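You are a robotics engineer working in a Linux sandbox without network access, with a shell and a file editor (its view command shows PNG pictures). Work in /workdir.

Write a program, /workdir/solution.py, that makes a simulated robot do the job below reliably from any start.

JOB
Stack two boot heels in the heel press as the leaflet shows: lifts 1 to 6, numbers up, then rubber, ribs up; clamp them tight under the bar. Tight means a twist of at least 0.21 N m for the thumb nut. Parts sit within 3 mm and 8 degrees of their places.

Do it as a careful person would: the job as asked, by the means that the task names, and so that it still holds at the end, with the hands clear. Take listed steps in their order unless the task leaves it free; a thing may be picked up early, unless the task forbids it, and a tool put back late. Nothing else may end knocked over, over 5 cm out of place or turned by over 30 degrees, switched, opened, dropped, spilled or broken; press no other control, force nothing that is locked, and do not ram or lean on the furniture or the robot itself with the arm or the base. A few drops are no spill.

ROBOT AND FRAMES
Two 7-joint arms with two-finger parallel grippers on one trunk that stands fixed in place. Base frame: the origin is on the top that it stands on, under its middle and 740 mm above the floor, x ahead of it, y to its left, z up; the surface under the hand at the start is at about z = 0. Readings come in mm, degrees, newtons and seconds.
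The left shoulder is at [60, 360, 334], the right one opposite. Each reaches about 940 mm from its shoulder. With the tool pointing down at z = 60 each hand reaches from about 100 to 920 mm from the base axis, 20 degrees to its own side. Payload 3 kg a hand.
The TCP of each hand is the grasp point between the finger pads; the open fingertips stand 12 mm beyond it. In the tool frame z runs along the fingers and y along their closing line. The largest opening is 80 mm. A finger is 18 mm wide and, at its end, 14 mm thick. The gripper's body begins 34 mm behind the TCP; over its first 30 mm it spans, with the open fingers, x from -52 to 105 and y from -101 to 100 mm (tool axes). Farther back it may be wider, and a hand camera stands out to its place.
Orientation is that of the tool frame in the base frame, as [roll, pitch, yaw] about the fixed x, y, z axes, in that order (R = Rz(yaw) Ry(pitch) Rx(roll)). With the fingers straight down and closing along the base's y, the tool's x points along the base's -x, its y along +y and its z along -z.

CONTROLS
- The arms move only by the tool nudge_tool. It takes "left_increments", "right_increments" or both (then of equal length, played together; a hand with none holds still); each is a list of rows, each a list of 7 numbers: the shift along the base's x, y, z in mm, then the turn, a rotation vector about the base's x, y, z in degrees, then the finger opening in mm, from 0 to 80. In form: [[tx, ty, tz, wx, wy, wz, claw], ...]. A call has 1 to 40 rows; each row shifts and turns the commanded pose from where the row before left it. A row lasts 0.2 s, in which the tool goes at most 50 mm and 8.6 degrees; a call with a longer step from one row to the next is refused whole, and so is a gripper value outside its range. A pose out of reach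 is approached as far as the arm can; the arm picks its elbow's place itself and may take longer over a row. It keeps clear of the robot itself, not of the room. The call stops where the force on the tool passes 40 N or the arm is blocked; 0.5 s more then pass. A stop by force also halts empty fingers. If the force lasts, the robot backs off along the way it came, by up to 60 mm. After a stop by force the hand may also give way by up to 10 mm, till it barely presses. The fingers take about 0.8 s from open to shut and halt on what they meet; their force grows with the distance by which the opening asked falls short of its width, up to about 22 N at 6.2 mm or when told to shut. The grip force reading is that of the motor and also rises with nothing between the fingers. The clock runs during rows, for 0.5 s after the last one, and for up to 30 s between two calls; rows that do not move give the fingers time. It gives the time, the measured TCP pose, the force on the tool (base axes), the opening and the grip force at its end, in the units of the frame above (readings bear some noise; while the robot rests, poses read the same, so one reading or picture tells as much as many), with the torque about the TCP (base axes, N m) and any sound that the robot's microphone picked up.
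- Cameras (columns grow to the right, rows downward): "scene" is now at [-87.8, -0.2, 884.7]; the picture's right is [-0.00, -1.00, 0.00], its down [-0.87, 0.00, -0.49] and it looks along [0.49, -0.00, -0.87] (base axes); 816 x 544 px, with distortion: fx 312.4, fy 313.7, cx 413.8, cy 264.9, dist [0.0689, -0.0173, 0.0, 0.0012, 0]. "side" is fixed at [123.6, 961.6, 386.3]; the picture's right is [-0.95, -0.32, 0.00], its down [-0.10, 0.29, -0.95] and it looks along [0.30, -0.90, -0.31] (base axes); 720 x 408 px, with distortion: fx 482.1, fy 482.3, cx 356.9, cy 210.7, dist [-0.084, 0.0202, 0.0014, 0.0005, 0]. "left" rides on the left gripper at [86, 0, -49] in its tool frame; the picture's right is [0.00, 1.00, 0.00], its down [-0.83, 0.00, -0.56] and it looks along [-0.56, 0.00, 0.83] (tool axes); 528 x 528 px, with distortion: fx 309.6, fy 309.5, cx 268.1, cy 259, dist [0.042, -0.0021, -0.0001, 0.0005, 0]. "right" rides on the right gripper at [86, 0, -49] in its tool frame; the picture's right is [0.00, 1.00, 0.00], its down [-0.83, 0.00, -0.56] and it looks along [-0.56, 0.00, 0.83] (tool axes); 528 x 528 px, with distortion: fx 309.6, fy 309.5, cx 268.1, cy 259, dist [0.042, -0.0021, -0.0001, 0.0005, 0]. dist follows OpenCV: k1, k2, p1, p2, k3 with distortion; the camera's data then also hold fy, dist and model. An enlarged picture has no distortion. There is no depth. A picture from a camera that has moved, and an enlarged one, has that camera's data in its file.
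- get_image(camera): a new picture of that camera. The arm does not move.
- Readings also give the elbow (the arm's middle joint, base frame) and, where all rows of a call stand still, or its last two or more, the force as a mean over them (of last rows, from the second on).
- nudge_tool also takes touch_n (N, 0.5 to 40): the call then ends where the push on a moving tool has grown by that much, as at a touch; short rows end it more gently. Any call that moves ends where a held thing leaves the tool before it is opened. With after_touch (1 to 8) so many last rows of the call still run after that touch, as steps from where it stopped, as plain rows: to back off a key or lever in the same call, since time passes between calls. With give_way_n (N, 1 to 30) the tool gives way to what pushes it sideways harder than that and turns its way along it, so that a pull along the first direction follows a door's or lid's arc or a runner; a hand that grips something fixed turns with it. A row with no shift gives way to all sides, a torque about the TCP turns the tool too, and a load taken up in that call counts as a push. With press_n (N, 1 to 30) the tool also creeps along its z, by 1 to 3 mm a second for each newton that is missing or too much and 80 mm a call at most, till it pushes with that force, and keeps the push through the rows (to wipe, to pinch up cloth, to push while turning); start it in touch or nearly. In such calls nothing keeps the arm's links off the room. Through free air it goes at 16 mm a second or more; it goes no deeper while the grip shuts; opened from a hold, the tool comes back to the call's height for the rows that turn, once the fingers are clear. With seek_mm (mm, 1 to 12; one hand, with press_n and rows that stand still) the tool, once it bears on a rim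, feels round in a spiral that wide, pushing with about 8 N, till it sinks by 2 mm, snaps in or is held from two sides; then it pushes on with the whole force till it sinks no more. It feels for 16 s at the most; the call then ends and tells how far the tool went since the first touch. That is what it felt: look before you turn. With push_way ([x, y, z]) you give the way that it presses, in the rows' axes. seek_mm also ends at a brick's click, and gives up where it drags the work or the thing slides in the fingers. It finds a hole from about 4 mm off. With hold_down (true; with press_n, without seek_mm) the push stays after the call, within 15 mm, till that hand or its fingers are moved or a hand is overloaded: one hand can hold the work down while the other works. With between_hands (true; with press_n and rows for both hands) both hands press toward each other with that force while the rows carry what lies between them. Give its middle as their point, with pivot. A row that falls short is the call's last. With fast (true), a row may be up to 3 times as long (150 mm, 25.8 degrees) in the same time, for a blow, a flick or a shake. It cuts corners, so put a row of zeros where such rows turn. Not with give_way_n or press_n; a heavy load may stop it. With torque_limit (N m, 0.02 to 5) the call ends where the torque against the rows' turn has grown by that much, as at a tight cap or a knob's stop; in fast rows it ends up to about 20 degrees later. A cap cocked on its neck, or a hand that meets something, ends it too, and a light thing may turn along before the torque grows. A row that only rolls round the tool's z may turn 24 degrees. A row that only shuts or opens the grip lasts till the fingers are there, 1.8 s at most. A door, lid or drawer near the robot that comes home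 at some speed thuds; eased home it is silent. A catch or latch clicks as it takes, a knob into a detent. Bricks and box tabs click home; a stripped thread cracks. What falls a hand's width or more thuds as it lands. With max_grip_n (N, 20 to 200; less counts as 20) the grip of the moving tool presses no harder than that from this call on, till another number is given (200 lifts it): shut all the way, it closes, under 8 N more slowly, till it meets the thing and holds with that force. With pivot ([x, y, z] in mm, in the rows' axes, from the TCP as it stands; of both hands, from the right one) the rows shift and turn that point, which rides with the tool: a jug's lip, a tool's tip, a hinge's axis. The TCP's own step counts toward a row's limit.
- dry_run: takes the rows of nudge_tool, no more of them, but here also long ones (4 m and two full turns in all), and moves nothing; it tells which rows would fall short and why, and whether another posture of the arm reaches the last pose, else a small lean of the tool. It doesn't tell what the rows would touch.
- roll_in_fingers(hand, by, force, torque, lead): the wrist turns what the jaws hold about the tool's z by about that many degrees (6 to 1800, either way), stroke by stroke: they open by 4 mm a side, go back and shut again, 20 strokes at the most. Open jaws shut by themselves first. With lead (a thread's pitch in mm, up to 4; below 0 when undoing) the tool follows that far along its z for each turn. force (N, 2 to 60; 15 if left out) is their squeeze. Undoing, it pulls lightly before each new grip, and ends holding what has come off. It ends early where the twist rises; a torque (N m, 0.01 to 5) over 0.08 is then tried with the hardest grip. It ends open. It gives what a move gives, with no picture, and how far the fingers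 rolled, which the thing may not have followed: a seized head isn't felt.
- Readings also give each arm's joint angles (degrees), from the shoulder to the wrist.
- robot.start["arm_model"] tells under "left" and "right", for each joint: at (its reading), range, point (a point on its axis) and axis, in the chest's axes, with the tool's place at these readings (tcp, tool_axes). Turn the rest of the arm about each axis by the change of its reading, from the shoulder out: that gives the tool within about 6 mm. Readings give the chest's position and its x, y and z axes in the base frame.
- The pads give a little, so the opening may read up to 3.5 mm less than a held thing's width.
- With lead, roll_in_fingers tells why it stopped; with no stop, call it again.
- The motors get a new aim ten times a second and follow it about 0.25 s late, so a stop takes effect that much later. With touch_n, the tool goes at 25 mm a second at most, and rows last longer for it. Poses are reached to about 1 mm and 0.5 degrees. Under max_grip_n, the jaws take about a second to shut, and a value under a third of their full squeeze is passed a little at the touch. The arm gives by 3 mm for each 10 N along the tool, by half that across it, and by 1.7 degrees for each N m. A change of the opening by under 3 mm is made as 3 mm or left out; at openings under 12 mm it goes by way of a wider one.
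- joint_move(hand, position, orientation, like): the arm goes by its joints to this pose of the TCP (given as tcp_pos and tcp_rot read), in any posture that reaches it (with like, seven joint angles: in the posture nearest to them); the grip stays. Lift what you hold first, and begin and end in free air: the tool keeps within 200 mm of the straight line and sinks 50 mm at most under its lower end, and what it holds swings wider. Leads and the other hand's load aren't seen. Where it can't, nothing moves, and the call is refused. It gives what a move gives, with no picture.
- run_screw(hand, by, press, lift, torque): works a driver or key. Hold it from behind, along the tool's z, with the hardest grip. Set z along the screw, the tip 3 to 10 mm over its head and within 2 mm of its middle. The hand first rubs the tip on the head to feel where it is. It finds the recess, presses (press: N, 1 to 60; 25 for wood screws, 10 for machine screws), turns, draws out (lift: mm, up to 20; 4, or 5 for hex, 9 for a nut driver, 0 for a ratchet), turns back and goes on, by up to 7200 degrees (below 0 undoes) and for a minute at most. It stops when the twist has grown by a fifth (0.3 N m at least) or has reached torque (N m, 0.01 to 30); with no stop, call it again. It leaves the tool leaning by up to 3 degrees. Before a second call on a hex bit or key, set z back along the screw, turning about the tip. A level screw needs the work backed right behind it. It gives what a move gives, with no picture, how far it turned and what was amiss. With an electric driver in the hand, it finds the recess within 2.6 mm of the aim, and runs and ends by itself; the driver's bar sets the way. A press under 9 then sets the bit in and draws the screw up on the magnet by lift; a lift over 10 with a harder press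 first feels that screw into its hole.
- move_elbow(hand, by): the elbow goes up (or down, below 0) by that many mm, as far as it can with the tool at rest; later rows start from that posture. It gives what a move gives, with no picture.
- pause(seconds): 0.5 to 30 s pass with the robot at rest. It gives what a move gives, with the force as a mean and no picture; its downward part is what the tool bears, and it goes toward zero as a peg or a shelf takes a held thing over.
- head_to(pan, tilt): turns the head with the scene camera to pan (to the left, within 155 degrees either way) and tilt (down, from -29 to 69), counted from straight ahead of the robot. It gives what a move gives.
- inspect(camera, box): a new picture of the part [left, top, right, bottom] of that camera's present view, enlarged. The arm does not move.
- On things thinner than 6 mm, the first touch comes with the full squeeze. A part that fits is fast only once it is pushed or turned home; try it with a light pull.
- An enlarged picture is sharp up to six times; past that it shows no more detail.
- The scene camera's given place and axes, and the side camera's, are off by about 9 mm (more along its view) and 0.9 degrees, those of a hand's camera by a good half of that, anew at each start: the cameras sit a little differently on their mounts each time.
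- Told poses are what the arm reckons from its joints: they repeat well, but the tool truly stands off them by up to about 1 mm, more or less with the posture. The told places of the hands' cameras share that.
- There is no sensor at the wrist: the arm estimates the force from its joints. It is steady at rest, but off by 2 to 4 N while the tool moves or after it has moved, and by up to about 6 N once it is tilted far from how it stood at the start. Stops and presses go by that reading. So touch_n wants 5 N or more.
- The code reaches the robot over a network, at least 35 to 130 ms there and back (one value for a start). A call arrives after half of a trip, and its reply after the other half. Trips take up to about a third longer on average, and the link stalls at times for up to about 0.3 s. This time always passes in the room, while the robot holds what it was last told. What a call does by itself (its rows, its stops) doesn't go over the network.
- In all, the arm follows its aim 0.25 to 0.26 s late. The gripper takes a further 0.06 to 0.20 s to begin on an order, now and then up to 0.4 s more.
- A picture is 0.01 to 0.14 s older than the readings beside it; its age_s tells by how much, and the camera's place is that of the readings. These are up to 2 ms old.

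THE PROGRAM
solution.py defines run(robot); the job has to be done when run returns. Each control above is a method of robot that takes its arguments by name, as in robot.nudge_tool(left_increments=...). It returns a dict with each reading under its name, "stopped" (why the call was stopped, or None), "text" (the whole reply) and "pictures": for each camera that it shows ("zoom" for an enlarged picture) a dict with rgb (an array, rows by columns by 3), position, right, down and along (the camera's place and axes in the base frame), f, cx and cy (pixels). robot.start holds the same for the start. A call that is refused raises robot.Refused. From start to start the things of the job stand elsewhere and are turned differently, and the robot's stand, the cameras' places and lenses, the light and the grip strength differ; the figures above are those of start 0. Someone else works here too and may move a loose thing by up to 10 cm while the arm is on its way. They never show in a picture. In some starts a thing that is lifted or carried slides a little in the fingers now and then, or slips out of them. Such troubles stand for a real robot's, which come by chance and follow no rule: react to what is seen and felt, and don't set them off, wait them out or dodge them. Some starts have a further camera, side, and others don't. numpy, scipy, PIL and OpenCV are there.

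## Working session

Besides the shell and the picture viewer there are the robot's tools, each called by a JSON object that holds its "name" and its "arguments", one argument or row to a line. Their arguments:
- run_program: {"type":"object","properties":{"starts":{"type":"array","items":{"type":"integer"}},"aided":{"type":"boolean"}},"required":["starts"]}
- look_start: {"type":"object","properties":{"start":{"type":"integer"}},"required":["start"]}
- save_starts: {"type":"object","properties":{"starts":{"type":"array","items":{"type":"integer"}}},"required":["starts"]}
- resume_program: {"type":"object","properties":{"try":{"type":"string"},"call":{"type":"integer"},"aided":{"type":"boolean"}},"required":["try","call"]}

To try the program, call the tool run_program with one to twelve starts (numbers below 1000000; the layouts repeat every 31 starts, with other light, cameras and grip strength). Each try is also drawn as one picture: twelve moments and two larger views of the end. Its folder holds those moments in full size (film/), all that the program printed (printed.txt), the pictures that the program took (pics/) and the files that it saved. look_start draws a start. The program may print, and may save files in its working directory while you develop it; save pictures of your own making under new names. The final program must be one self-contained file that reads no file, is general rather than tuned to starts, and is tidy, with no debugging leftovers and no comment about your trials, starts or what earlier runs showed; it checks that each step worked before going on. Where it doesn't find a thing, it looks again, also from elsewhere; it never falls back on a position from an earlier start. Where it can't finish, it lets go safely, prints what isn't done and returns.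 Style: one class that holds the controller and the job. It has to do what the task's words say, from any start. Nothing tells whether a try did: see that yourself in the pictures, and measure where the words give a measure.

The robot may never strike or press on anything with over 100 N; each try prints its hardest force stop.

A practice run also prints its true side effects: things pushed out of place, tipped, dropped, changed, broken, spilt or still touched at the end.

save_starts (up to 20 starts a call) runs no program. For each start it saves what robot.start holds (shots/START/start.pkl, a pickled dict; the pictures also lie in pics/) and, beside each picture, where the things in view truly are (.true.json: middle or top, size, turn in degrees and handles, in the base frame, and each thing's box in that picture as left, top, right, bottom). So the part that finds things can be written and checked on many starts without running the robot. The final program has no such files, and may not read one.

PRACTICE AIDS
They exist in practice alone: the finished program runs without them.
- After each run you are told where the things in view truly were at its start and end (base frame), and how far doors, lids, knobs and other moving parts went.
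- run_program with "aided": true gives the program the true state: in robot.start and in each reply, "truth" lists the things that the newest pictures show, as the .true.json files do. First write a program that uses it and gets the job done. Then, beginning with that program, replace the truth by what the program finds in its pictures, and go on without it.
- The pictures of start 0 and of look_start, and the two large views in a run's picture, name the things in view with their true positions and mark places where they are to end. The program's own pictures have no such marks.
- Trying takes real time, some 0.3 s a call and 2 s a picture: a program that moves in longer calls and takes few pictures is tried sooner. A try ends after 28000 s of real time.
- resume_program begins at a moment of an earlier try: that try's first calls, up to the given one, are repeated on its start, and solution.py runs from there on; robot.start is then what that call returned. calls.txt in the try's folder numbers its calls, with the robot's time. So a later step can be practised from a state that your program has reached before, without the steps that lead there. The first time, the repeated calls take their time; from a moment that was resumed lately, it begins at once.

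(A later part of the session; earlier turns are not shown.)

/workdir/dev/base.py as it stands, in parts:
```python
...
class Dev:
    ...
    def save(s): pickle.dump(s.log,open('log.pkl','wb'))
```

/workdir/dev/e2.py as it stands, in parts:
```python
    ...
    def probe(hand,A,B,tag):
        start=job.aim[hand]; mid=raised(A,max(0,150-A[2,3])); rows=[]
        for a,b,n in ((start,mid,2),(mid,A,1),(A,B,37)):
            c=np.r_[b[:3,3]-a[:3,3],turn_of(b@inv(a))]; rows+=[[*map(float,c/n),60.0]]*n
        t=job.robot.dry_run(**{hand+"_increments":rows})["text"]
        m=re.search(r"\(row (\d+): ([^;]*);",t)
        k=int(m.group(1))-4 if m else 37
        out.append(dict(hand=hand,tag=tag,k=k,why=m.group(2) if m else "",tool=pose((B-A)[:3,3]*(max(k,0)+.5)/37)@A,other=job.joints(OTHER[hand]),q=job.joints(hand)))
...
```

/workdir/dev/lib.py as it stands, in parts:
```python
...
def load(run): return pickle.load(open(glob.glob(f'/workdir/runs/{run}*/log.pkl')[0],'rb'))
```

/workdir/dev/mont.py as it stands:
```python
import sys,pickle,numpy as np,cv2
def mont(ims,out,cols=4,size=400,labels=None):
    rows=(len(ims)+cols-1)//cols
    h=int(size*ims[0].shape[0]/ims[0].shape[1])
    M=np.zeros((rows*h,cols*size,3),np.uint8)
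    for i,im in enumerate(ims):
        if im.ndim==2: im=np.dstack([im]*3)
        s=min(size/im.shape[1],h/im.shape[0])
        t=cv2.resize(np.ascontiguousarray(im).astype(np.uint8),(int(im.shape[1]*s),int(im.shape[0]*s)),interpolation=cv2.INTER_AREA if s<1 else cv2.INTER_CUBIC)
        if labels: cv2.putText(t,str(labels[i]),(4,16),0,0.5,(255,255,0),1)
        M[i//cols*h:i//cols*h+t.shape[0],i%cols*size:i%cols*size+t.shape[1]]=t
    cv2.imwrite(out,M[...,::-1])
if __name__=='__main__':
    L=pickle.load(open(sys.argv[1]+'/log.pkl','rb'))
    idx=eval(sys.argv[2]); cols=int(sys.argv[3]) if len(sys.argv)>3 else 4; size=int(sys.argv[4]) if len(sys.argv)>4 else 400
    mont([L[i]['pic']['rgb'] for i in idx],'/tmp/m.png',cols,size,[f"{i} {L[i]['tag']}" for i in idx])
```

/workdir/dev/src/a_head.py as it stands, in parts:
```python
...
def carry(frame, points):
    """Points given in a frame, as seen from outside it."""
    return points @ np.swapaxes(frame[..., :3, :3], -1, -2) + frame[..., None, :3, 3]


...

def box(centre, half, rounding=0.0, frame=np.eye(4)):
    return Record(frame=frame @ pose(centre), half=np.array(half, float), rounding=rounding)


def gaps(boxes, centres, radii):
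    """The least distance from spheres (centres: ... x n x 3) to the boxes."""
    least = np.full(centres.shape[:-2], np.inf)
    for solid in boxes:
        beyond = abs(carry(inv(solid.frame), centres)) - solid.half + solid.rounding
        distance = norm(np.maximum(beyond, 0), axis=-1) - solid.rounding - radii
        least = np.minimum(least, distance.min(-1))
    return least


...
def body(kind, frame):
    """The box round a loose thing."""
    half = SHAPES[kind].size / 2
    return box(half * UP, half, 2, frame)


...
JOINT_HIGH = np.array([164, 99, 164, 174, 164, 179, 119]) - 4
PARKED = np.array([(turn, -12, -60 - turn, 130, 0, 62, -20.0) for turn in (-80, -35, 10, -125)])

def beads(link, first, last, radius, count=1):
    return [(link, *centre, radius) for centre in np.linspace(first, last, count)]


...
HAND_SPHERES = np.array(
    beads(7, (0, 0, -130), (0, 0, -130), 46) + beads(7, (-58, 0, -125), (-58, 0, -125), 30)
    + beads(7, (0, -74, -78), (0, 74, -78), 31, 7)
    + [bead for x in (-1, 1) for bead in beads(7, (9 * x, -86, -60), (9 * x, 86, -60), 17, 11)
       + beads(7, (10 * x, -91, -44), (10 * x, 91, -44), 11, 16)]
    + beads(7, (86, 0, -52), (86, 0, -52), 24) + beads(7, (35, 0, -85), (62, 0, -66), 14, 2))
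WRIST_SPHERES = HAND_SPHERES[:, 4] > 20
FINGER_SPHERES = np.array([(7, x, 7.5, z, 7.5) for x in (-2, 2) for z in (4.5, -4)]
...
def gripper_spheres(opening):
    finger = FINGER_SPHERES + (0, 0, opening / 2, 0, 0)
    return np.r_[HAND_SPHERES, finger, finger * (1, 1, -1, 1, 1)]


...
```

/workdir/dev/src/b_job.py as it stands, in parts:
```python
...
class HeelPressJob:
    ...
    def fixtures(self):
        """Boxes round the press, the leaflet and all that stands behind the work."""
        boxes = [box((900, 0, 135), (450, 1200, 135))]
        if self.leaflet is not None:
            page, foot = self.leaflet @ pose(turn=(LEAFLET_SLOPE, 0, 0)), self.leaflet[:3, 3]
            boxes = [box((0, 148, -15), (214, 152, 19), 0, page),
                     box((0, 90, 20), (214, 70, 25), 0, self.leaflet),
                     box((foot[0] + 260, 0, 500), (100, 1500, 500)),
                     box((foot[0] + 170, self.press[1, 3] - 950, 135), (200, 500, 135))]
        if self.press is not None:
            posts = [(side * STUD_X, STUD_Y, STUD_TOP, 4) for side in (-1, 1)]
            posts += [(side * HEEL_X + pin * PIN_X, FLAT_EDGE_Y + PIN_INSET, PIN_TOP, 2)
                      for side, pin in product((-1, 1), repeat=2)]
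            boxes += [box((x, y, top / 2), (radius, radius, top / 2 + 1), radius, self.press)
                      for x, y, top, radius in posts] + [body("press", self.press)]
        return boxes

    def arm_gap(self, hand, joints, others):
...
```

```bash
cd /workdir/dev; cat t.py; python3 t.py | paste - - | head -100; cat lib.py; cat e2.py; cat pt.sh plan_test.py why.py
```

```text
from lib import *
P=pickle.load(open('../runs/016_start0/probe.pkl','rb'))
for p in P:
    h=p['hand']; T=p['tool']
    if p['k']<=0 and p['tag'][0]!=9: continue
    g=HAND_SPHERES; C=carry(T,g[:,1:4]); r=g[:,4]
    S=arm_spheres('left',p['other'] if h=='right' else p['q'],ARM_SPHERES)[:14]
    d=cdist(C,S)-r[:,None]-ARM_SPHERES[:14,4]; i,j=np.unravel_index(d.argmin(),d.shape)
    rad=np.hypot(C[:,0]-60,C[:,1]-360)-r
    print(p['tag'],f"R{np.hypot(T[0,3]-60,T[1,3]-360):.0f}",p['why'][-14:],f"gap {d.min():.0f} s{j} rad {rad.min():.0f} z{C[rad.argmin(),2]:.0f}")
(0, -80, 15, 90, 0) R202 e robot's body gap 26 s0 rad 97 z93	(0, -80, 15, 90, 20) R202 e robot's body gap 26 s0 rad 100 z74
(0, -80, 70, 0, 30) R127  the other arm gap -2 s1 rad 55 z158	(0, -80, 70, 90, 0) R202 e robot's body gap 40 s1 rad 97 z148
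(0, -80, 70, 90, 20) R202 e robot's body gap 42 s1 rad 100 z129	(0, -80, 130, 0, 30) R122  the other arm gap -8 s3 rad 50 z218
(0, -80, 130, 90, 0) R168  the other arm gap 5 s3 rad 63 z208	(0, -80, 130, 90, 20) R168  the other arm gap 8 s2 rad 65 z189
(0, -55, 15, 0, 0) R212 e robot's body gap 29 s0 rad 102 z67	(0, -55, 15, 0, 30) R162 e robot's body gap 28 s0 rad 90 z103
(0, -55, 15, 90, 0) R208 e robot's body gap 31 s0 rad 103 z93	(0, -55, 15, 90, 20) R202 e robot's body gap 26 s0 rad 100 z74
(0, -55, 70, 0, 0) R212 e robot's body gap 46 s1 rad 102 z122	(0, -55, 70, 0, 30) R127  the other arm gap -2 s1 rad 55 z158
(0, -55, 70, 90, 0) R208 e robot's body gap 45 s1 rad 103 z148	(0, -55, 70, 90, 20) R202 e robot's body gap 42 s1 rad 100 z129
(0, -55, 130, 0, 0) R172  the other arm gap 5 s2 rad 62 z182	(0, -55, 130, 0, 30) R112  the other arm gap -18 s3 rad 40 z218
(0, -55, 130, 90, 0) R168  the other arm gap 5 s3 rad 62 z208	(0, -55, 130, 90, 20) R172  the other arm gap 13 s2 rad 70 z189
(0, -30, 15, 0, 0) R212 e robot's body gap 29 s0 rad 102 z67	(0, -30, 15, 0, 30) R162 e robot's body gap 28 s0 rad 90 z103
(0, -30, 15, 90, 0) R208 e robot's body gap 31 s0 rad 102 z93	(0, -30, 15, 90, 20) R202 e robot's body gap 26 s0 rad 100 z74
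(0, -30, 70, 0, 0) R212 e robot's body gap 46 s1 rad 102 z122	(0, -30, 70, 0, 30) R128  the other arm gap -2 s1 rad 55 z158
(0, -30, 70, 90, 0) R202 e robot's body gap 40 s1 rad 98 z148	(0, -30, 70, 90, 20) R202 e robot's body gap 42 s1 rad 100 z129
(0, -30, 130, 0, 0) R188  the other arm gap 20 s2 rad 78 z182	(0, -30, 130, 0, 30) R113  the other arm gap -18 s3 rad 40 z218
(0, -30, 130, 90, 0) R188  the other arm gap 25 s3 rad 83 z208	(0, -30, 130, 90, 20) R182  the other arm gap 23 s2 rad 80 z189
(0, -10, 15, 0, 0) R207 e robot's body gap 24 s0 rad 97 z67	(0, -10, 15, 0, 30) R158 e robot's body gap 24 s0 rad 85 z103
(0, -10, 15, 90, 0) R202 e robot's body gap 26 s0 rad 98 z93	(0, -10, 70, 0, 0) R207  the other arm gap 41 s1 rad 97 z122
(0, -10, 70, 0, 30) R127  the other arm gap -2 s1 rad 55 z158	(0, -10, 70, 90, 0) R207 e robot's body gap 45 s1 rad 102 z148
(0, -10, 130, 0, 0) R198  the other arm gap 30 s2 rad 87 z182	(0, -10, 130, 0, 30) R112  the other arm gap -18 s3 rad 40 z218
(0, -10, 130, 90, 0) R192  the other arm gap 30 s3 rad 87 z208	(2, -80, 15, 90, 0) R202 e robot's body gap 26 s0 rad 97 z93
(2, -80, 15, 90, 20) R202 e robot's body gap 26 s0 rad 100 z74	(2, -80, 70, 0, 30) R158  the other arm gap 28 s1 rad 85 z158
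(2, -80, 70, 90, 0) R202 e robot's body gap 40 s1 rad 97 z148	(2, -80, 70, 90, 20) R202 e robot's body gap 42 s1 rad 100 z129
(2, -80, 130, 0, 30) R108  the other arm gap -23 s3 rad 35 z218	(2, -80, 130, 90, 0) R188  the other arm gap 25 s3 rad 82 z208
(2, -80, 130, 90, 20) R168  the other arm gap 8 s2 rad 65 z189	(2, -55, 15, 0, 0) R212 e robot's body gap 29 s0 rad 102 z67
(2, -55, 15, 0, 30) R162 e robot's body gap 28 s0 rad 90 z103	(2, -55, 15, 90, 0) R208 e robot's body gap 31 s0 rad 103 z93
(2, -55, 15, 90, 20) R202 e robot's body gap 26 s0 rad 100 z74	(2, -55, 70, 0, 0) R212 e robot's body gap 46 s1 rad 102 z122
(2, -55, 70, 0, 30) R127  the other arm gap -2 s1 rad 55 z158	(2, -55, 70, 90, 0) R208 e robot's body gap 45 s1 rad 103 z148
(2, -55, 70, 90, 20) R202 e robot's body gap 42 s1 rad 100 z129	(2, -55, 130, 0, 0) R193  the other arm gap 25 s2 rad 83 z182
(2, -55, 130, 0, 30) R112  the other arm gap -18 s3 rad 40 z218	(2, -55, 130, 90, 0) R168  the other arm gap 5 s3 rad 62 z208
(2, -55, 130, 90, 20) R168  the other arm gap 8 s2 rad 65 z189	(2, -30, 15, 0, 0) R212 e robot's body gap 29 s0 rad 102 z67
(2, -30, 15, 0, 30) R162 e robot's body gap 28 s0 rad 90 z103	(2, -30, 15, 90, 0) R202 e robot's body gap 26 s0 rad 98 z93
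(2, -30, 15, 90, 20) R202 e robot's body gap 26 s0 rad 100 z74	(2, -30, 70, 0, 0) R212 e robot's body gap 46 s1 rad 102 z122
(2, -30, 70, 0, 30) R123  the other arm gap -7 s1 rad 50 z158	(2, -30, 70, 90, 0) R202 e robot's body gap 40 s1 rad 98 z148
(2, -30, 70, 90, 20) R202 e robot's body gap 42 s1 rad 100 z129	(2, -30, 130, 0, 0) R172  the other arm gap 5 s2 rad 63 z182
(2, -30, 130, 0, 30) R113  the other arm gap -18 s3 rad 40 z218	(2, -30, 130, 90, 0) R168  the other arm gap 5 s3 rad 63 z208
(2, -30, 130, 90, 20) R168  the other arm gap 8 s2 rad 65 z189	(2, -10, 15, 0, 0) R207 e robot's body gap 24 s0 rad 97 z67
(2, -10, 15, 0, 30) R158 e robot's body gap 24 s0 rad 85 z103	(2, -10, 15, 90, 0) R202 e robot's body gap 26 s0 rad 98 z93
(2, -10, 15, 90, 20) R198 e robot's body gap 21 s0 rad 95 z74	(2, -10, 70, 0, 0) R207 e robot's body gap 41 s1 rad 97 z122
(2, -10, 70, 0, 30) R127  the other arm gap -2 s1 rad 55 z158	(2, -10, 70, 90, 0) R202 e robot's body gap 40 s1 rad 98 z148
(2, -10, 70, 90, 20) R198 e robot's body gap 37 s1 rad 95 z129	(2, -10, 130, 0, 0) R172  the other arm gap 5 s2 rad 62 z182
(2, -10, 130, 0, 30) R118  the other arm gap -13 s3 rad 45 z218	(2, -10, 130, 90, 0) R168  the other arm gap 5 s3 rad 63 z208
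(2, -10, 130, 90, 20) R172  the other arm gap 13 s2 rad 70 z189	(9, -60, 15, 0, 20) R182 e robot's body gap 29 s0 rad 95 z93
(9, -60, 15, 0, 42) R138 e robot's body gap 28 s0 rad 84 z111	(9, -60, 15, 25, 42) R142 e robot's body gap 35 s0 rad 93 z111
(9, -60, 15, -25, 42) R142 e robot's body gap 35 s0 rad 93 z111	(9, -60, 15, 25, 20) R172 e robot's body gap 28 s0 rad 94 z93
(9, -60, 15, 90, 20) R202 e robot's body gap 26 s0 rad 100 z74	(9, -60, 100, 0, 20) R178  the shoulder) gap 33 s2 rad 90 z178
(9, -60, 100, 0, 42) R107 e robot's body gap -2 s2 rad 54 z196	(9, -60, 100, 25, 42) R127 e robot's body gap 21 s2 rad 78 z196
(9, -60, 100, -25, 42) R127 e robot's body gap 21 s2 rad 78 z196	(9, -60, 100, 25, 20) R182  the shoulder) gap 46 s2 rad 104 z178
(9, -60, 100, 90, 20) R242  the shoulder) gap 82 s2 rad 140 z173	(9, 0, 15, 0, 20) R178 e robot's body gap 25 s0 rad 90 z93
(9, 0, 15, 0, 42) R138 e robot's body gap 28 s0 rad 84 z111	(9, 0, 15, 25, 42) R138 e robot's body gap 30 s0 rad 88 z111
(9, 0, 15, -25, 42) R138 e robot's body gap 30 s0 rad 88 z111	(9, 0, 15, 25, 20) R172 e robot's body gap 28 s0 rad 94 z93
(9, 0, 15, 90, 20) R198 e robot's body gap 21 s0 rad 95 z74	(9, 0, 100, 0, 20) R188 e robot's body gap 43 s2 rad 100 z178
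(9, 0, 100, 0, 42) R108 e robot's body gap -2 s2 rad 54 z196	(9, 0, 100, 25, 42) R122 e robot's body gap 16 s2 rad 73 z196
(9, 0, 100, -25, 42) R128 e robot's body gap 21 s2 rad 78 z196	(9, 0, 100, 25, 20) R192 e robot's body gap 56 s2 rad 114 z178
(9, 0, 100, 90, 20) R242  the shoulder) gap 82 s2 rad 140 z173	(9, 50, 15, 0, 20) R173 e robot's body gap 20 s0 rad 85 z93
(9, 50, 15, 0, 42) R128 e robot's body gap 19 s0 rad 74 z111	(9, 50, 15, 25, 42) R132 e robot's body gap 26 s0 rad 83 z111
(9, 50, 15, -25, 42) R132 e robot's body gap 26 s0 rad 83 z111	(9, 50, 15, 25, 20) R168 e robot's body gap 24 s0 rad 90 z93
(9, 50, 15, 90, 20) R193 e robot's body gap 16 s0 rad 90 z74	(9, 50, 100, 0, 20) R178  the shoulder) gap 33 s2 rad 90 z178
(9, 50, 100, 0, 42) R103 e robot's body gap -7 s2 rad 49 z196	(9, 50, 100, 25, 42) R113 e robot's body gap 6 s2 rad 63 z196
(9, 50, 100, -25, 42) R128 e robot's body gap 21 s2 rad 78 z196	(9, 50, 100, 25, 20) R182  the shoulder) gap 46 s2 rad 104 z178
(9, 50, 100, 90, 20) R243  the shoulder) gap 82 s2 rad 140 z173	
import sys,pickle,time,json,glob
exec(compile(open('/workdir/dev/src/a_head.py').read()+open('/workdir/dev/src/b_job.py').read(),'/workdir/dev/main.py','exec'))
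from mont import mont
np.set_printoptions(precision=2,suppress=True,linewidth=170)
def tool_of(st,h):
    T=np.eye(4); T[:3,:3]=Rotation.from_euler('xyz',st[h+'_tcp_rot'],degrees=True).as_matrix(); T[:3,3]=st[h+'_tcp_pos']; return T
def mkshot(e,mount=np.eye(4)):
    p=e['pic']; st=e['state']; eye=np.eye(4); eye[:3]=np.c_[p['right'],p['down'],p['along'],p['position']]
    U,_,V=np.linalg.svd(eye[:3,:3]); eye[:3,:3]=U@V
    eye=eye@mount; S=[]
    for h in HANDS:
        g=gripper_spheres(st[h+'_gripper_width'])
        if h==e['cam']: g=g[len(HAND_SPHERES):]; S.append(np.c_[carry(tool_of(st,h),g[:,1:4]),g[:,4]])
        else: g=np.r_[ARM_SPHERES,g]; S.append(np.c_[arm_spheres(h,np.array(st[h+'_joint angles']),g),g[:,4]])
    im=p['rgb'].astype(np.float32)
    return Record(eye=eye,focal=p['f'],centre=np.array([p['cx'],p['cy']]),image=im,slopes=slopes(im,1.0),spheres=np.concatenate(S))
def xyy(T): return np.r_[T[:3,3],turn_of(T)]
def draw(shot,items,k=2,blockers=(),gain=1.5):
    im=cv2.resize(np.clip(shot.image*gain,0,255).astype(np.uint8),None,fx=k,fy=k,interpolation=cv2.INTER_CUBIC)
    for kind,T in items:
        l,s=edges(kind,carry(inv(T),shot.eye[None,:3,3])); P=carry(T,l[:,0]); v=visible(shot,P,blockers); uv=project(shot,P)[0]
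        for q,so,vi in zip(uv,s,v):
            if abs(q).max()<3000: cv2.circle(im,tuple(np.round(((q+.5)*k-.5)*16).astype(int)),16,[(255,0,0),(255,255,0),(0,255,255),(255,0,255)][so] if vi else (0,0,255),-1,cv2.LINE_AA,4)
    return im

def truth(s):
    out=[]
    for f in sorted(glob.glob(f'/workdir/shots/{s}/pics/*.true.json')):
      for t in json.load(open(f))['things']:
        n=t['name']; k={'heel press':'press','rubber top piece':'rubber','clamp bar':'bar','thumb nut':'nut'}.get(n)
        if n=='heel lift': k=HEEL[round((62-t['size'][1])/3)]
        T=pose((*t['centre'][:2],0),(0,0,t['yaw']))
        if k and not any(k==a and norm(T-b)<5 for a,b in out): out.append((k,T))
    return out
class Fake:
    class Refused(Exception): pass
    def __init__(s,n): s.start=pickle.load(open(f'/workdir/shots/{n}/start.pkl','rb'))
def say(*a): pass
def logshot(e):
    im=cv2.imdecode(e['png'],1).astype(np.float32)
    return Record(eye=e['eye'],focal=e['focal'],centre=e['centre'],image=im,slopes=slopes(im,1.0),spheres=e['spheres'])
def load(run): return pickle.load(open(glob.glob(f'/workdir/runs/{run}*/log.pkl')[0],'rb'))
import re
def EXPERIMENT(job):
    for hand in HANDS: job.move(hand, raised(job.tool(hand), 100))
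    job.park("right"); job.park("left"); out=[]
    def probe(hand,A,B,tag):
        start=job.aim[hand]; mid=raised(A,max(0,150-A[2,3])); rows=[]
        for a,b,n in ((start,mid,2),(mid,A,1),(A,B,37)):
            c=np.r_[b[:3,3]-a[:3,3],turn_of(b@inv(a))]; rows+=[[*map(float,c/n),60.0]]*n
        t=job.robot.dry_run(**{hand+"_increments":rows})["text"]
        m=re.search(r"\(row (\d+): ([^;]*);",t)
        k=int(m.group(1))-4 if m else 37
        out.append(dict(hand=hand,tag=tag,k=k,why=m.group(2) if m else "",tool=pose((B-A)[:3,3]*(max(k,0)+.5)/37)@A,other=job.joints(OTHER[hand]),q=job.joints(hand)))
    for parking in (0,2):
        hand="right"; T=stance(0,0,(320,150,200))
        way=job.posture(hand,T); job.reach(hand,way,parking)
        for bearing in (-80,-55,-30,-10):
            d=np.array([np.cos(np.radians(bearing)),np.sin(np.radians(bearing)),0])
            for z in (15,70,130):
                for yaw,lean in ((bearing,0),(bearing,30),(bearing+90,0),(bearing+90,20)):
                    probe(hand,stance(yaw,lean,(60,360,z)+270*d),stance(yaw,lean,(60,360,z)+85*d),(parking,bearing,z,yaw-bearing,lean))
    job.park("right")
    hand="left"; way=job.posture(hand,stance(0,20,(380,300,200))); job.reach(hand,way,0)
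    for bearing in (-60,0,50):
        d=np.array([np.cos(np.radians(bearing)),np.sin(np.radians(bearing)),0])
        for z in (15,100):
            for yaw,lean in ((0,20),(0,42),(25,42),(-25,42),(25,20),(90,20)):
                probe(hand,stance(bearing+yaw,lean,(60,360,z)+270*d),stance(bearing+yaw,lean,(60,360,z)+85*d),(9,bearing,z,yaw,lean))
    pickle.dump(out,open("probe.pkl","wb"))
export OMP_NUM_THREADS=1 OPENBLAS_NUM_THREADS=1
(python3 plan_test.py "list($1)[::2]" > /tmp/a.txt &  python3 plan_test.py "list($1)[1::2]" > /tmp/b.txt; wait); cat /tmp/a.txt /tmp/b.txt | sort -n
from why import *
for n in eval(sys.argv[1]):
    job=setup(n); t=time.time(); o=[]
    for seat in seats():
        th=[x for x in job.loose if x.kind==seat.kind]
        if not th: o.append('--'); job.placed.append(seat); continue
        th=max(th,key=lambda x:seat.side*(inv(job.press)@x.frame)[0,3]); txt=''
        try:
            for k in range(3):
                p=job.plan(th,seat); txt+=f"{p.hand[0]}{p.cost:.0f}"
                if p.place is None: break
                txt+='>'; th.frame=p.place
        except RuntimeError: txt+=f'NO:{seat.kind[-1] if seat.kind[0]=="l" else seat.kind}({th.frame[0,3]:.0f},{th.frame[1,3]:.0f})'
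        o.append(txt); job.loose=[x for x in job.loose if x is not th]; job.placed.append(seat)
    print(n,job.press[:2,3].astype(int),' '.join(o),f'{time.time()-t:.0f}s',flush=True)
from lib import *
LEAF=pickle.load(open('/workdir/dev/leaf.pkl','rb')); NUTS=pickle.load(open('/workdir/dev/nuts.pkl','rb'))
def setup(n):
    job=HeelPressJob(Fake(n)); T=truth(n); job.press=[f for k,f in T if k=='press'][0]
    job.loose=[Record(kind=k,frame=f) for k,f in T if k not in('press','nut')]
    N=list(NUTS[n]); N+= [N[0]+(55,10,0)]*(2-len(N))
    job.loose+=[Record(kind='nut',frame=pose(p)) for p in N]
    job.leaflet=LEAF[n]
    return job
def gapparts(job,hand,joints):
    self=job
    spheres = np.r_[ARM_SPHERES, HAND_SPHERES[WRIST_SPHERES]]
    centres, links, radii = arm_spheres(hand, joints, spheres), spheres[:, 0], spheres[:, 4]
    near, far = np.nonzero((links[:, None] <= 1) & (links >= 4) | (links[:, None] <= 3) & (links == 7))
    own = norm(centres[:, near] - centres[:, far], axis=2) - radii[near] - radii[far]
    mast = np.hypot(centres[..., 0] + 10, centres[..., 1]) - radii - 45
    apart=np.max([(norm(centres[:, :, None] - other, axis=3) - radii[:, None] - radii).min((1,2)) for other in arm_spheres(OTHER[hand], PARKED, spheres)],0)
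    upper = (links >= 2) & (links < 7)
    room = gaps(self.fixtures() + [box((0, 0, 0), (2000, 2000, 20))], centres[:, upper], radii[upper])
    return np.c_[own.min(1), mast.min(1), apart - 8, room - 10]
def diag(job,hand,tool):
    j=solve_joints(hand,tool)
    if not len(j): return 'noIK'
    G=gapparts(job,hand,j); s=job.strain(hand,j).min(1); i=s.argmin() if s.min()<99 else G.min(1).argmax()
    return f"s{s[i]:.0f} {'omar'[G[i].argmin()]}{G[i].min():.0f}"
if __name__=='__main__':
    n=int(sys.argv[1]); job=setup(n); x,y=map(float,sys.argv[2:4]); print(xyy(job.press),job.leaflet[:3,3])
    th=min(job.loose,key=lambda t:norm(t.frame[:2,3]-(x,y))); print(th.kind,xyy(th.frame))
    seat=[s for s in seats() if s.kind==th.kind and (s.side*(inv(job.press)@th.frame)[0,3]>=0 if th.kind!='nut' else s.side<0)][0]
    for s in seats():
        if s.kind==th.kind: break
        job.placed.append(s); job.loose=[t for t in job.loose if t.kind!=s.kind]
    boxes=job.fixtures()+job.things(th)
    for g in GRIPS[th.kind]:
        t=g.tool; yaw=round(np.degrees(np.arctan2(-t[0,1],t[1,1]))); lean=round(np.degrees(np.arcsin(t[2,0]))); o=f'{yaw:4d}{lean:4d}'
        for sym in SYMMETRY[th.kind][:6:(2 if th.kind=='nut' else 1)]:
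          for nm,F in [x for x in (('pick',th.frame),('put',job.press@seat.frame)) if x[0]==sys.argv[4]]:
            low=F@pose(turn=sym*UP)@g.tool; hs=np.arange(0,CRUISE-low[2,3],3.)
            sl=UP if nm=='put' else low[:3,2]/low[2,2]
            bs=[b for b in boxes if carry(b.frame,b.half[None]*UP)[0,2]>F[2,3]+3]
            c=np.array([job.hand_gap(pose(np.outer(hs,sl))@low,g.width+ROOM,[b]) for b in bs]); stop=hs[c.min(0)<2.5].max(initial=-3)+3
            o+=f"  {nm} gap{c.min():4.0f} b{c.min(1).argmin():<2d} stop{stop:3.0f} L {diag(job,'left',low):9s}{diag(job,'left',pose(hs[-1]*sl)@low):9s} R {diag(job,'right',low):9s}{diag(job,'right',pose(hs[-1]*sl)@low):9s}|"
        if not (sys.argv[4]=='pick' and o.count('noIK')>=2 and 'sinf' not in o and ' s' not in o.replace(' stop','')): print(o,g.width.round(),t[:2,3].round())
```

```bash
cd /workdir/dev; python3 - <<'E'
import re
a=open('src/a_head.py').read()
a=a.replace('''def box(centre, half, rounding=0.0, frame=np.eye(4)):
    return''','''def box(centre, half, rounding=0.0, frame=np.eye(4)):
    """A box whose upright edges are rounded."""
    return''')
a=a.replace('''        beyond = abs(carry(inv(solid.frame), centres)) - solid.half + solid.rounding
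        distance = norm(np.maximum(beyond, 0), axis=-1) - solid.rounding - radii
        least = np.minimum(least, distance.min(-1))
''','''        beyond = abs(carry(inv(solid.frame), centres)) - solid.half
        aside = norm(np.maximum(beyond[..., :2] + solid.rounding, 0), axis=-1) - solid.rounding
        distance = np.hypot(np.maximum(aside, 0), np.maximum(beyond[..., 2], 0)) - radii
        least = np.minimum(least, distance.min(-1))
''')
a=a.replace('''PARKED = np.array(''','''ARM_BASES = [box((60, y, 70), (103, 103, 70), 103) for y in (-360, 360)]
PARKED = np.array(''')
open('src/a_head.py','w').write(a)
b=open('src/b_job.py').read()
b=b.replace('''+ [body("press", self.press)]
        return boxes
''','''+ [body("press", self.press)]
        return boxes + ARM_BASES
''')
open('src/b_job.py','w').write(b)
E
time bash pt.sh "range(31)"
```

```text
0 [232  97] r2 NO:1(211,397) l2 r2 l2 l3 l2 r4>r2 l2 l3 r2 r2 l2 r2 r1 r2 r1 7s
1 [262 305] r4 l12>r2 r2 l6 r3 l9 r2 l5 r5 l5 r2 l2>r2 r2 l5>r2 l8>r1 r1 r7 17s
2 [262 102] r4 l8 l4 l2 r3 l4 l2 r4 l2 l2 l2 r2 l2 r2 l5>r1 r1 r1 9s
3 [230 288] r4 l10 r2 l5 r3 l1>r4 r2 l5 r2 l6 r2 l1>r4 r2 l1>r4 l6>r3 r1 NO:nut(498,295) 23s
4 [253  90] r4 l16>l2 l2 l2 l2 l4 r2 r8 r3 l2 l2 l3 l2 r2 r6>r1 l1 r1 11s
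5 [226 108] r3 NO:1(184,382) l2 l2 l2 l2 l2 NO:4(188,280) r6 r3 l2 r4 l2 l3 r1 r4 r1 8s
6 [272 312] r4 l7>l5 r2 l4 r3 l4 r2 l6 r2 l4 r2 l8 r2 l7 l6>r1 r1 r7 17s
7 [239 292] r4 l10 r2 l5 r2 l1>r2 r2 l5 r2 l5 r2 l1>r3 r2 l1>r2 l9>r4 r1 r8 19s
8 [228 109] r2 NO:1(205,377) l4 r2 l2 l4 l2 r2 r2 l4 r2 l5 l2 r2 r1 l1 r1 8s
9 [257 297] r2 l11>r2 r11 l5 r4 l1>r2 r4 l5 r2 l5 r2 l1>r2 r2 l1>r2 r4 r1 NO:nut(435,279) 22s
10 [244 401] l3>r4 l10 r5 l5 r3 l12 r4 l13 l2>r4 l5 r2>r3 l2>r6 r2 l2>r6 r7>l10 l2>r2 l12 65s
11 [198  68] r5 NO:1(70,209) l10 r3 l5 l5 r3 NO:4(155,246) r2 r2 l2 r4 l2 r7 r5>r2 r3 r1 17s
12 [261  97] r4 NO:1(178,403) r6 l3 l3 l4 r3 l19>r2 l2 r2 r2 r2 l2 r3 l22>r3 l1 r1 13s
13 [246 100] r4 NO:1(182,394) r3 r2 l2 l3 r2 r3 l2 r2 l2 r2 l2 r2 l5>r1 r1 r1 8s
14 [220  89] l5 NO:1(205,376) r3 l3 l6 l5 r2 NO:4(177,255) r2 r3 r2 r5 l2 r7 r1 r1 r1 13s
15 [223 104] l5 NO:1(170,295) l4 r2 l3 l3 r2 r2 r2 l4 r7 r3 r2 r2 r2 l2 r1 9s
16 [257  98] r2 l12>r2 l3 r3 l2 l3 r2 NO:4(133,224) r2 r2 r2 r2 r2 r2 l5>r1 l1 r1 10s
17 [221 312] r6 l11 r2 l5 r2 l1>r4 r5 l5 l1>r3 l6 r5 l1>r4 r4 NO:rubber(499,356) NO:bar(341,279) r1 l15 34s
18 [223  91] r2 l5 r2 r2 l2 l5 r3 r2 l2 r3 r2 l4 r2 r2 r5>r1 r2 r1 9s
19 [235 293] r3 l5 r2 l9 r2 l2>r2 r2 l12>r2 r5 l5 r2 l2>r3 r2 l4>r3 NO:bar(360,316) r1 l1>r6 23s
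20 [245 299] r2 l8>l8 r5 l5 r3 l1>r2 r2 l7 r2 l5 r2 l1>r2 r2 l10 l7>r5 r1 l14 24s
21 [255 289] r4 l13>r2 r7 l5 r3 l1>r2 r2 l6 r2 l5 r2 l1>r2 r2 l1>r2 r7 r1 r6 13s
22 [247 200] r6 -- r5 r4 r3 l7 r3 l7 r2 l5 r2 r5 r2 r4 l5>r1 r1 r1 12s
23 [227 115] r2 r4 l4 r2 l3 l5 r2 r3 r2 l4 r2 r3 l2 r2 r1 l1 r1 7s
24 [219 299] r2 l12>l8 r2 l8 r2 l3>r4 r2 l11 r5 l1>r4 r5 l1>r4 r2 l1>r4 r5 r1 NO:nut(500,309) 40s
25 [243 117] r2 l5 l2 r2 l4 l3 l2 r3 r2 r2 r5 r3 l2 r2 l5>r1 r1 r1 8s
26 [240 107] l4 r10 l3 r2 l7 l5 l2 r4 r2 l4 r2 r2 r2 r2 r2 r1 r1 9s
27 [233 309] r2 l7 r2 l8 r3 l1>l6 r2 l7>l6 r5 l6 r2 l2>l6 r2 l2>r7 r6 r1 NO:nut(441,294) 44s
28 [254  88] r2 r4 r3 r2 l2 l3 r2 NO:4(196,268) r5 l4 r2 r2 r2 r2 r3 l1 r1 9s
29 [233  86] l4 NO:1(213,365) r5 r5 l3 l4 r2 r2 r2 l4 r2 r2 l2 r2 r5>r1 l1 r1 9s
30 [238 411] r7 l9 r4 l5 r5>r6 l7 r4 l13 l9 l5 l9 l10 r4 l8 r7>l10 l2>r5 l14 45s
real	5m0.287s
user	9m19.995s
sys	0m0.614s
```

```bash
cd /workdir/dev; python3 - <<'E'
from lib import *
from PIL import Image
import os
print(os.listdir('/workdir/runs/014_start0')); print(os.listdir('/workdir/runs/014_start0/film')[:20])
im=Image.open('/workdir/start0/pics/000_side.png'); im.resize((im.width*2,im.height*2),Image.LANCZOS).save('/tmp/m.png')
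E
```

```text
['film', 'calls.txt', 'state_06.pkl', 'solution.py', 'state_03.pkl', 'state_07.pkl', 'state_00.pkl', 'state_02.pkl', 'state_01.pkl', 'notes.txt', 'printed.txt', 'pics', 'log.pkl', 'state_05.pkl', 'state_04.pkl', 'film.png']
['01_24s.png', '08_274s.png', '06_173s.png', '11_496s.png', '00_0s.png', '02_53s.png', '07_217s.png', '04_112s.png', '09_342s.png', '10_423s.png', '05_145s.png', '03_80s.png']
```

View /tmp/m.png

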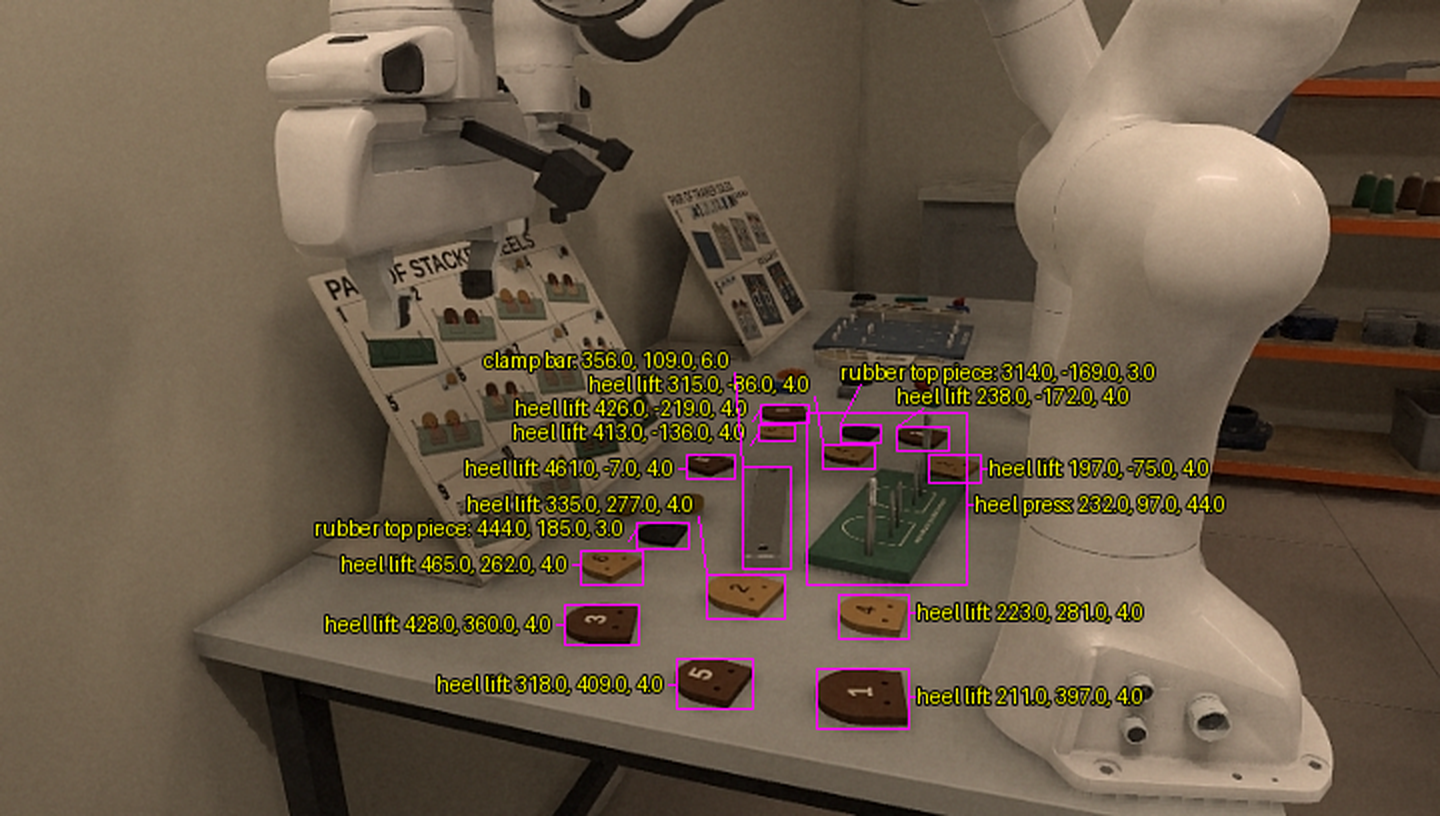

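```bash
cd /workdir/dev; python3 - <<'E'
a=open('src/a_head.py').read()
a=a.replace("+ beads(7, (86, 0, -52), (86, 0, -52), 24) + beads(7, (35, 0, -85), (62, 0, -66), 14, 2))","+ beads(7, (96, 0, -65), (96, 0, -65), 18) + beads(7, (35, 0, -85), (66, 0, -74), 12, 2))")
a=a.replace("WRIST_SPHERES = HAND_SPHERES[:, 4] > 20","WRIST_SPHERES = HAND_SPHERES[:, 4] > 17")
open('src/a_head.py','w').write(a)
E
cat > t.py <<'E'
from lib import *
P=pickle.load(open('../runs/016_start0/probe.pkl','rb'))
for dy,R,H in ((5,96,140),):
  B=box((60,360-dy,H/2),(R,R,H/2),R)
  for p in P:
    h=p['hand']; T=p['tool']
    if p['k']<=0 and p['tag'][0]!=9 or p['tag'][0]==2: continue
    g=gripper_spheres(60); C=carry(T,g[:,1:4]); r=g[:,4]
    print(p['tag'],p['why'][-9:],f"{gaps([B],C,r):.0f}")
E
python3 t.py | paste - - - -
```

```text
(0, -80, 15, 90, 0) ot's body -3	(0, -80, 15, 90, 20) ot's body -1	(0, -80, 70, 0, 30) other arm 16	(0, -80, 70, 90, 0) ot's body -2
(0, -80, 70, 90, 20) ot's body -1	(0, -80, 130, 0, 30) other arm 16	(0, -80, 130, 90, 0) other arm 13	(0, -80, 130, 90, 20) other arm 12
(0, -55, 15, 0, 0) ot's body -2	(0, -55, 15, 0, 30) ot's body -6	(0, -55, 15, 90, 0) ot's body 2	(0, -55, 15, 90, 20) ot's body 0
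(0, -55, 70, 0, 0) ot's body -2	(0, -55, 70, 0, 30) other arm 16	(0, -55, 70, 90, 0) ot's body 3	(0, -55, 70, 90, 20) ot's body 0
(0, -55, 130, 0, 0) other arm 37	(0, -55, 130, 0, 30) other arm 7	(0, -55, 130, 90, 0) other arm 13	(0, -55, 130, 90, 20) other arm 17
(0, -30, 15, 0, 0) ot's body 0	(0, -30, 15, 0, 30) ot's body -5	(0, -30, 15, 90, 0) ot's body 4	(0, -30, 15, 90, 20) ot's body 2
(0, -30, 70, 0, 0) ot's body 0	(0, -30, 70, 0, 30) other arm 16	(0, -30, 70, 90, 0) ot's body 0	(0, -30, 70, 90, 20) ot's body 2
(0, -30, 130, 0, 0) other arm 37	(0, -30, 130, 0, 30) other arm 8	(0, -30, 130, 90, 0) other arm 23	(0, -30, 130, 90, 20) other arm 17
(0, -10, 15, 0, 0) ot's body -3	(0, -10, 15, 0, 30) ot's body -8	(0, -10, 15, 90, 0) ot's body 1	(0, -10, 70, 0, 0) other arm -3
(0, -10, 70, 0, 30) other arm 16	(0, -10, 70, 90, 0) ot's body 7	(0, -10, 130, 0, 0) other arm 37	(0, -10, 130, 0, 30) other arm 9
(0, -10, 130, 90, 0) other arm 23	(9, -60, 15, 0, 20) ot's body -4	(9, -60, 15, 0, 42) ot's body -9	(9, -60, 15, 25, 42) ot's body -1
(9, -60, 15, -25, 42) ot's body -0	(9, -60, 15, 25, 20) ot's body -4	(9, -60, 15, 90, 20) ot's body 0	(9, -60, 100, 0, 20) shoulder) 37
(9, -60, 100, 0, 42) ot's body 1	(9, -60, 100, 25, 42) ot's body 5	(9, -60, 100, -25, 42) ot's body 4	(9, -60, 100, 25, 20) shoulder) 41
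(9, -60, 100, 90, 20) shoulder) 41	(9, 0, 15, 0, 20) ot's body -4	(9, 0, 15, 0, 42) ot's body -4	(9, 0, 15, 25, 42) ot's body -2
(9, 0, 15, -25, 42) ot's body -0	(9, 0, 15, 25, 20) ot's body -1	(9, 0, 15, 90, 20) ot's body -0	(9, 0, 100, 0, 20) ot's body 41
(9, 0, 100, 0, 42) ot's body 5	(9, 0, 100, 25, 42) ot's body 6	(9, 0, 100, -25, 42) ot's body 7	(9, 0, 100, 25, 20) ot's body 47
(9, 0, 100, 90, 20) shoulder) 45	(9, 50, 15, 0, 20) ot's body -6	(9, 50, 15, 0, 42) ot's body -10	(9, 50, 15, 25, 42) ot's body -3
(9, 50, 15, -25, 42) ot's body -2	(9, 50, 15, 25, 20) ot's body -1	(9, 50, 15, 90, 20) ot's body -2	(9, 50, 100, 0, 20) shoulder) 39
(9, 50, 100, 0, 42) ot's body 4	(9, 50, 100, 25, 42) ot's body -1	(9, 50, 100, -25, 42) ot's body 12	(9, 50, 100, 25, 20) shoulder) 44
(9, 50, 100, 90, 20) shoulder) 49			
```

```bash
cd /workdir/dev; sed -i 's/ARM_BASES = .*/ARM_BASES = [box((60, y, 70), (95, 95, 70), 95) for y in (-355, 355)]/' src/a_head.py; time bash pt.sh "[0,5,8,11,12,13,14,15,16,17,19,28,29,4]"
```

```text
0 [232  97] r2 l7 l2 r2 l2 l3 l2 r4>r2 l2 r3 r2 r2 l2 r2 r1 r2 r1 7s
4 [253  90] r4 r4 l2 l2 l2 l4 r2 r6 r3 l2 l2 l3 l2 r2 r6>r1 l1 r1 8s
5 [226 108] r3 NO:1(184,382) l2 l2 l2 l2 l2 NO:4(188,280) r6 r3 l2 r4 l2 l3 r1 r4 r1 9s
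8 [228 109] r2 r4 l4 r2 l2 l4 l2 r2 r2 l4 r2 l5 l2 r2 r1 l1 r1 7s
11 [198  68] r5 NO:1(70,209) l9 r3 l4 l5 r3 NO:4(155,246) r2 r2 l2 r4 l2 r6 r5>r2 r3 r1 16s
12 [261  97] r4 NO:1(178,403) l4 l3 l3 l4 r3 l19>r2 l2 r2 r2 r2 l2 r3 l22>r3 l1 r1 12s
13 [246 100] r4 NO:1(182,394) r3 r2 l2 l3 r2 r3 l2 r2 l2 r2 l2 r2 l5>r1 r1 r1 7s
14 [220  89] l5 l7 r3 l3 l6 l5 r2 NO:4(177,255) r2 r3 r2 r5 l2 r7 r1 r1 r1 11s
15 [223 104] l5 NO:1(170,295) l4 r2 l3 l3 r2 r2 r2 r3 r7 r3 r2 r2 r2 l2 r1 8s
16 [257  98] r2 l9 l3 r3 l2 l3 r2 NO:4(133,224) r2 r2 r2 r2 r2 r2 l5>r1 l1 r1 8s
17 [221 312] r5 l11 r2 l5 r2 l1>r2 r4 l5 r4 l6 r3 l1>r3 r4 NO:rubber(499,356) NO:bar(341,279) r1 l15 22s
19 [235 293] r3 l5 r2 l9 r2 l2>r2 r2 l12>r2 r5 l5 r2 l2>r2 r2 l4>r2 NO:bar(360,316) r1 l1>r6 22s
28 [254  88] r2 r2 r3 r2 l2 l3 r2 r10 r5 l4 r2 r2 r2 r2 r3 l1 r1 6s
29 [233  86] l4 r10 l4 r5 l3 l4 r2 r2 r2 l4 r2 r2 l2 r2 r5>r1 l1 r1 9s
real	1m16.123s
user	2m29.566s
sys	0m0.742s
```

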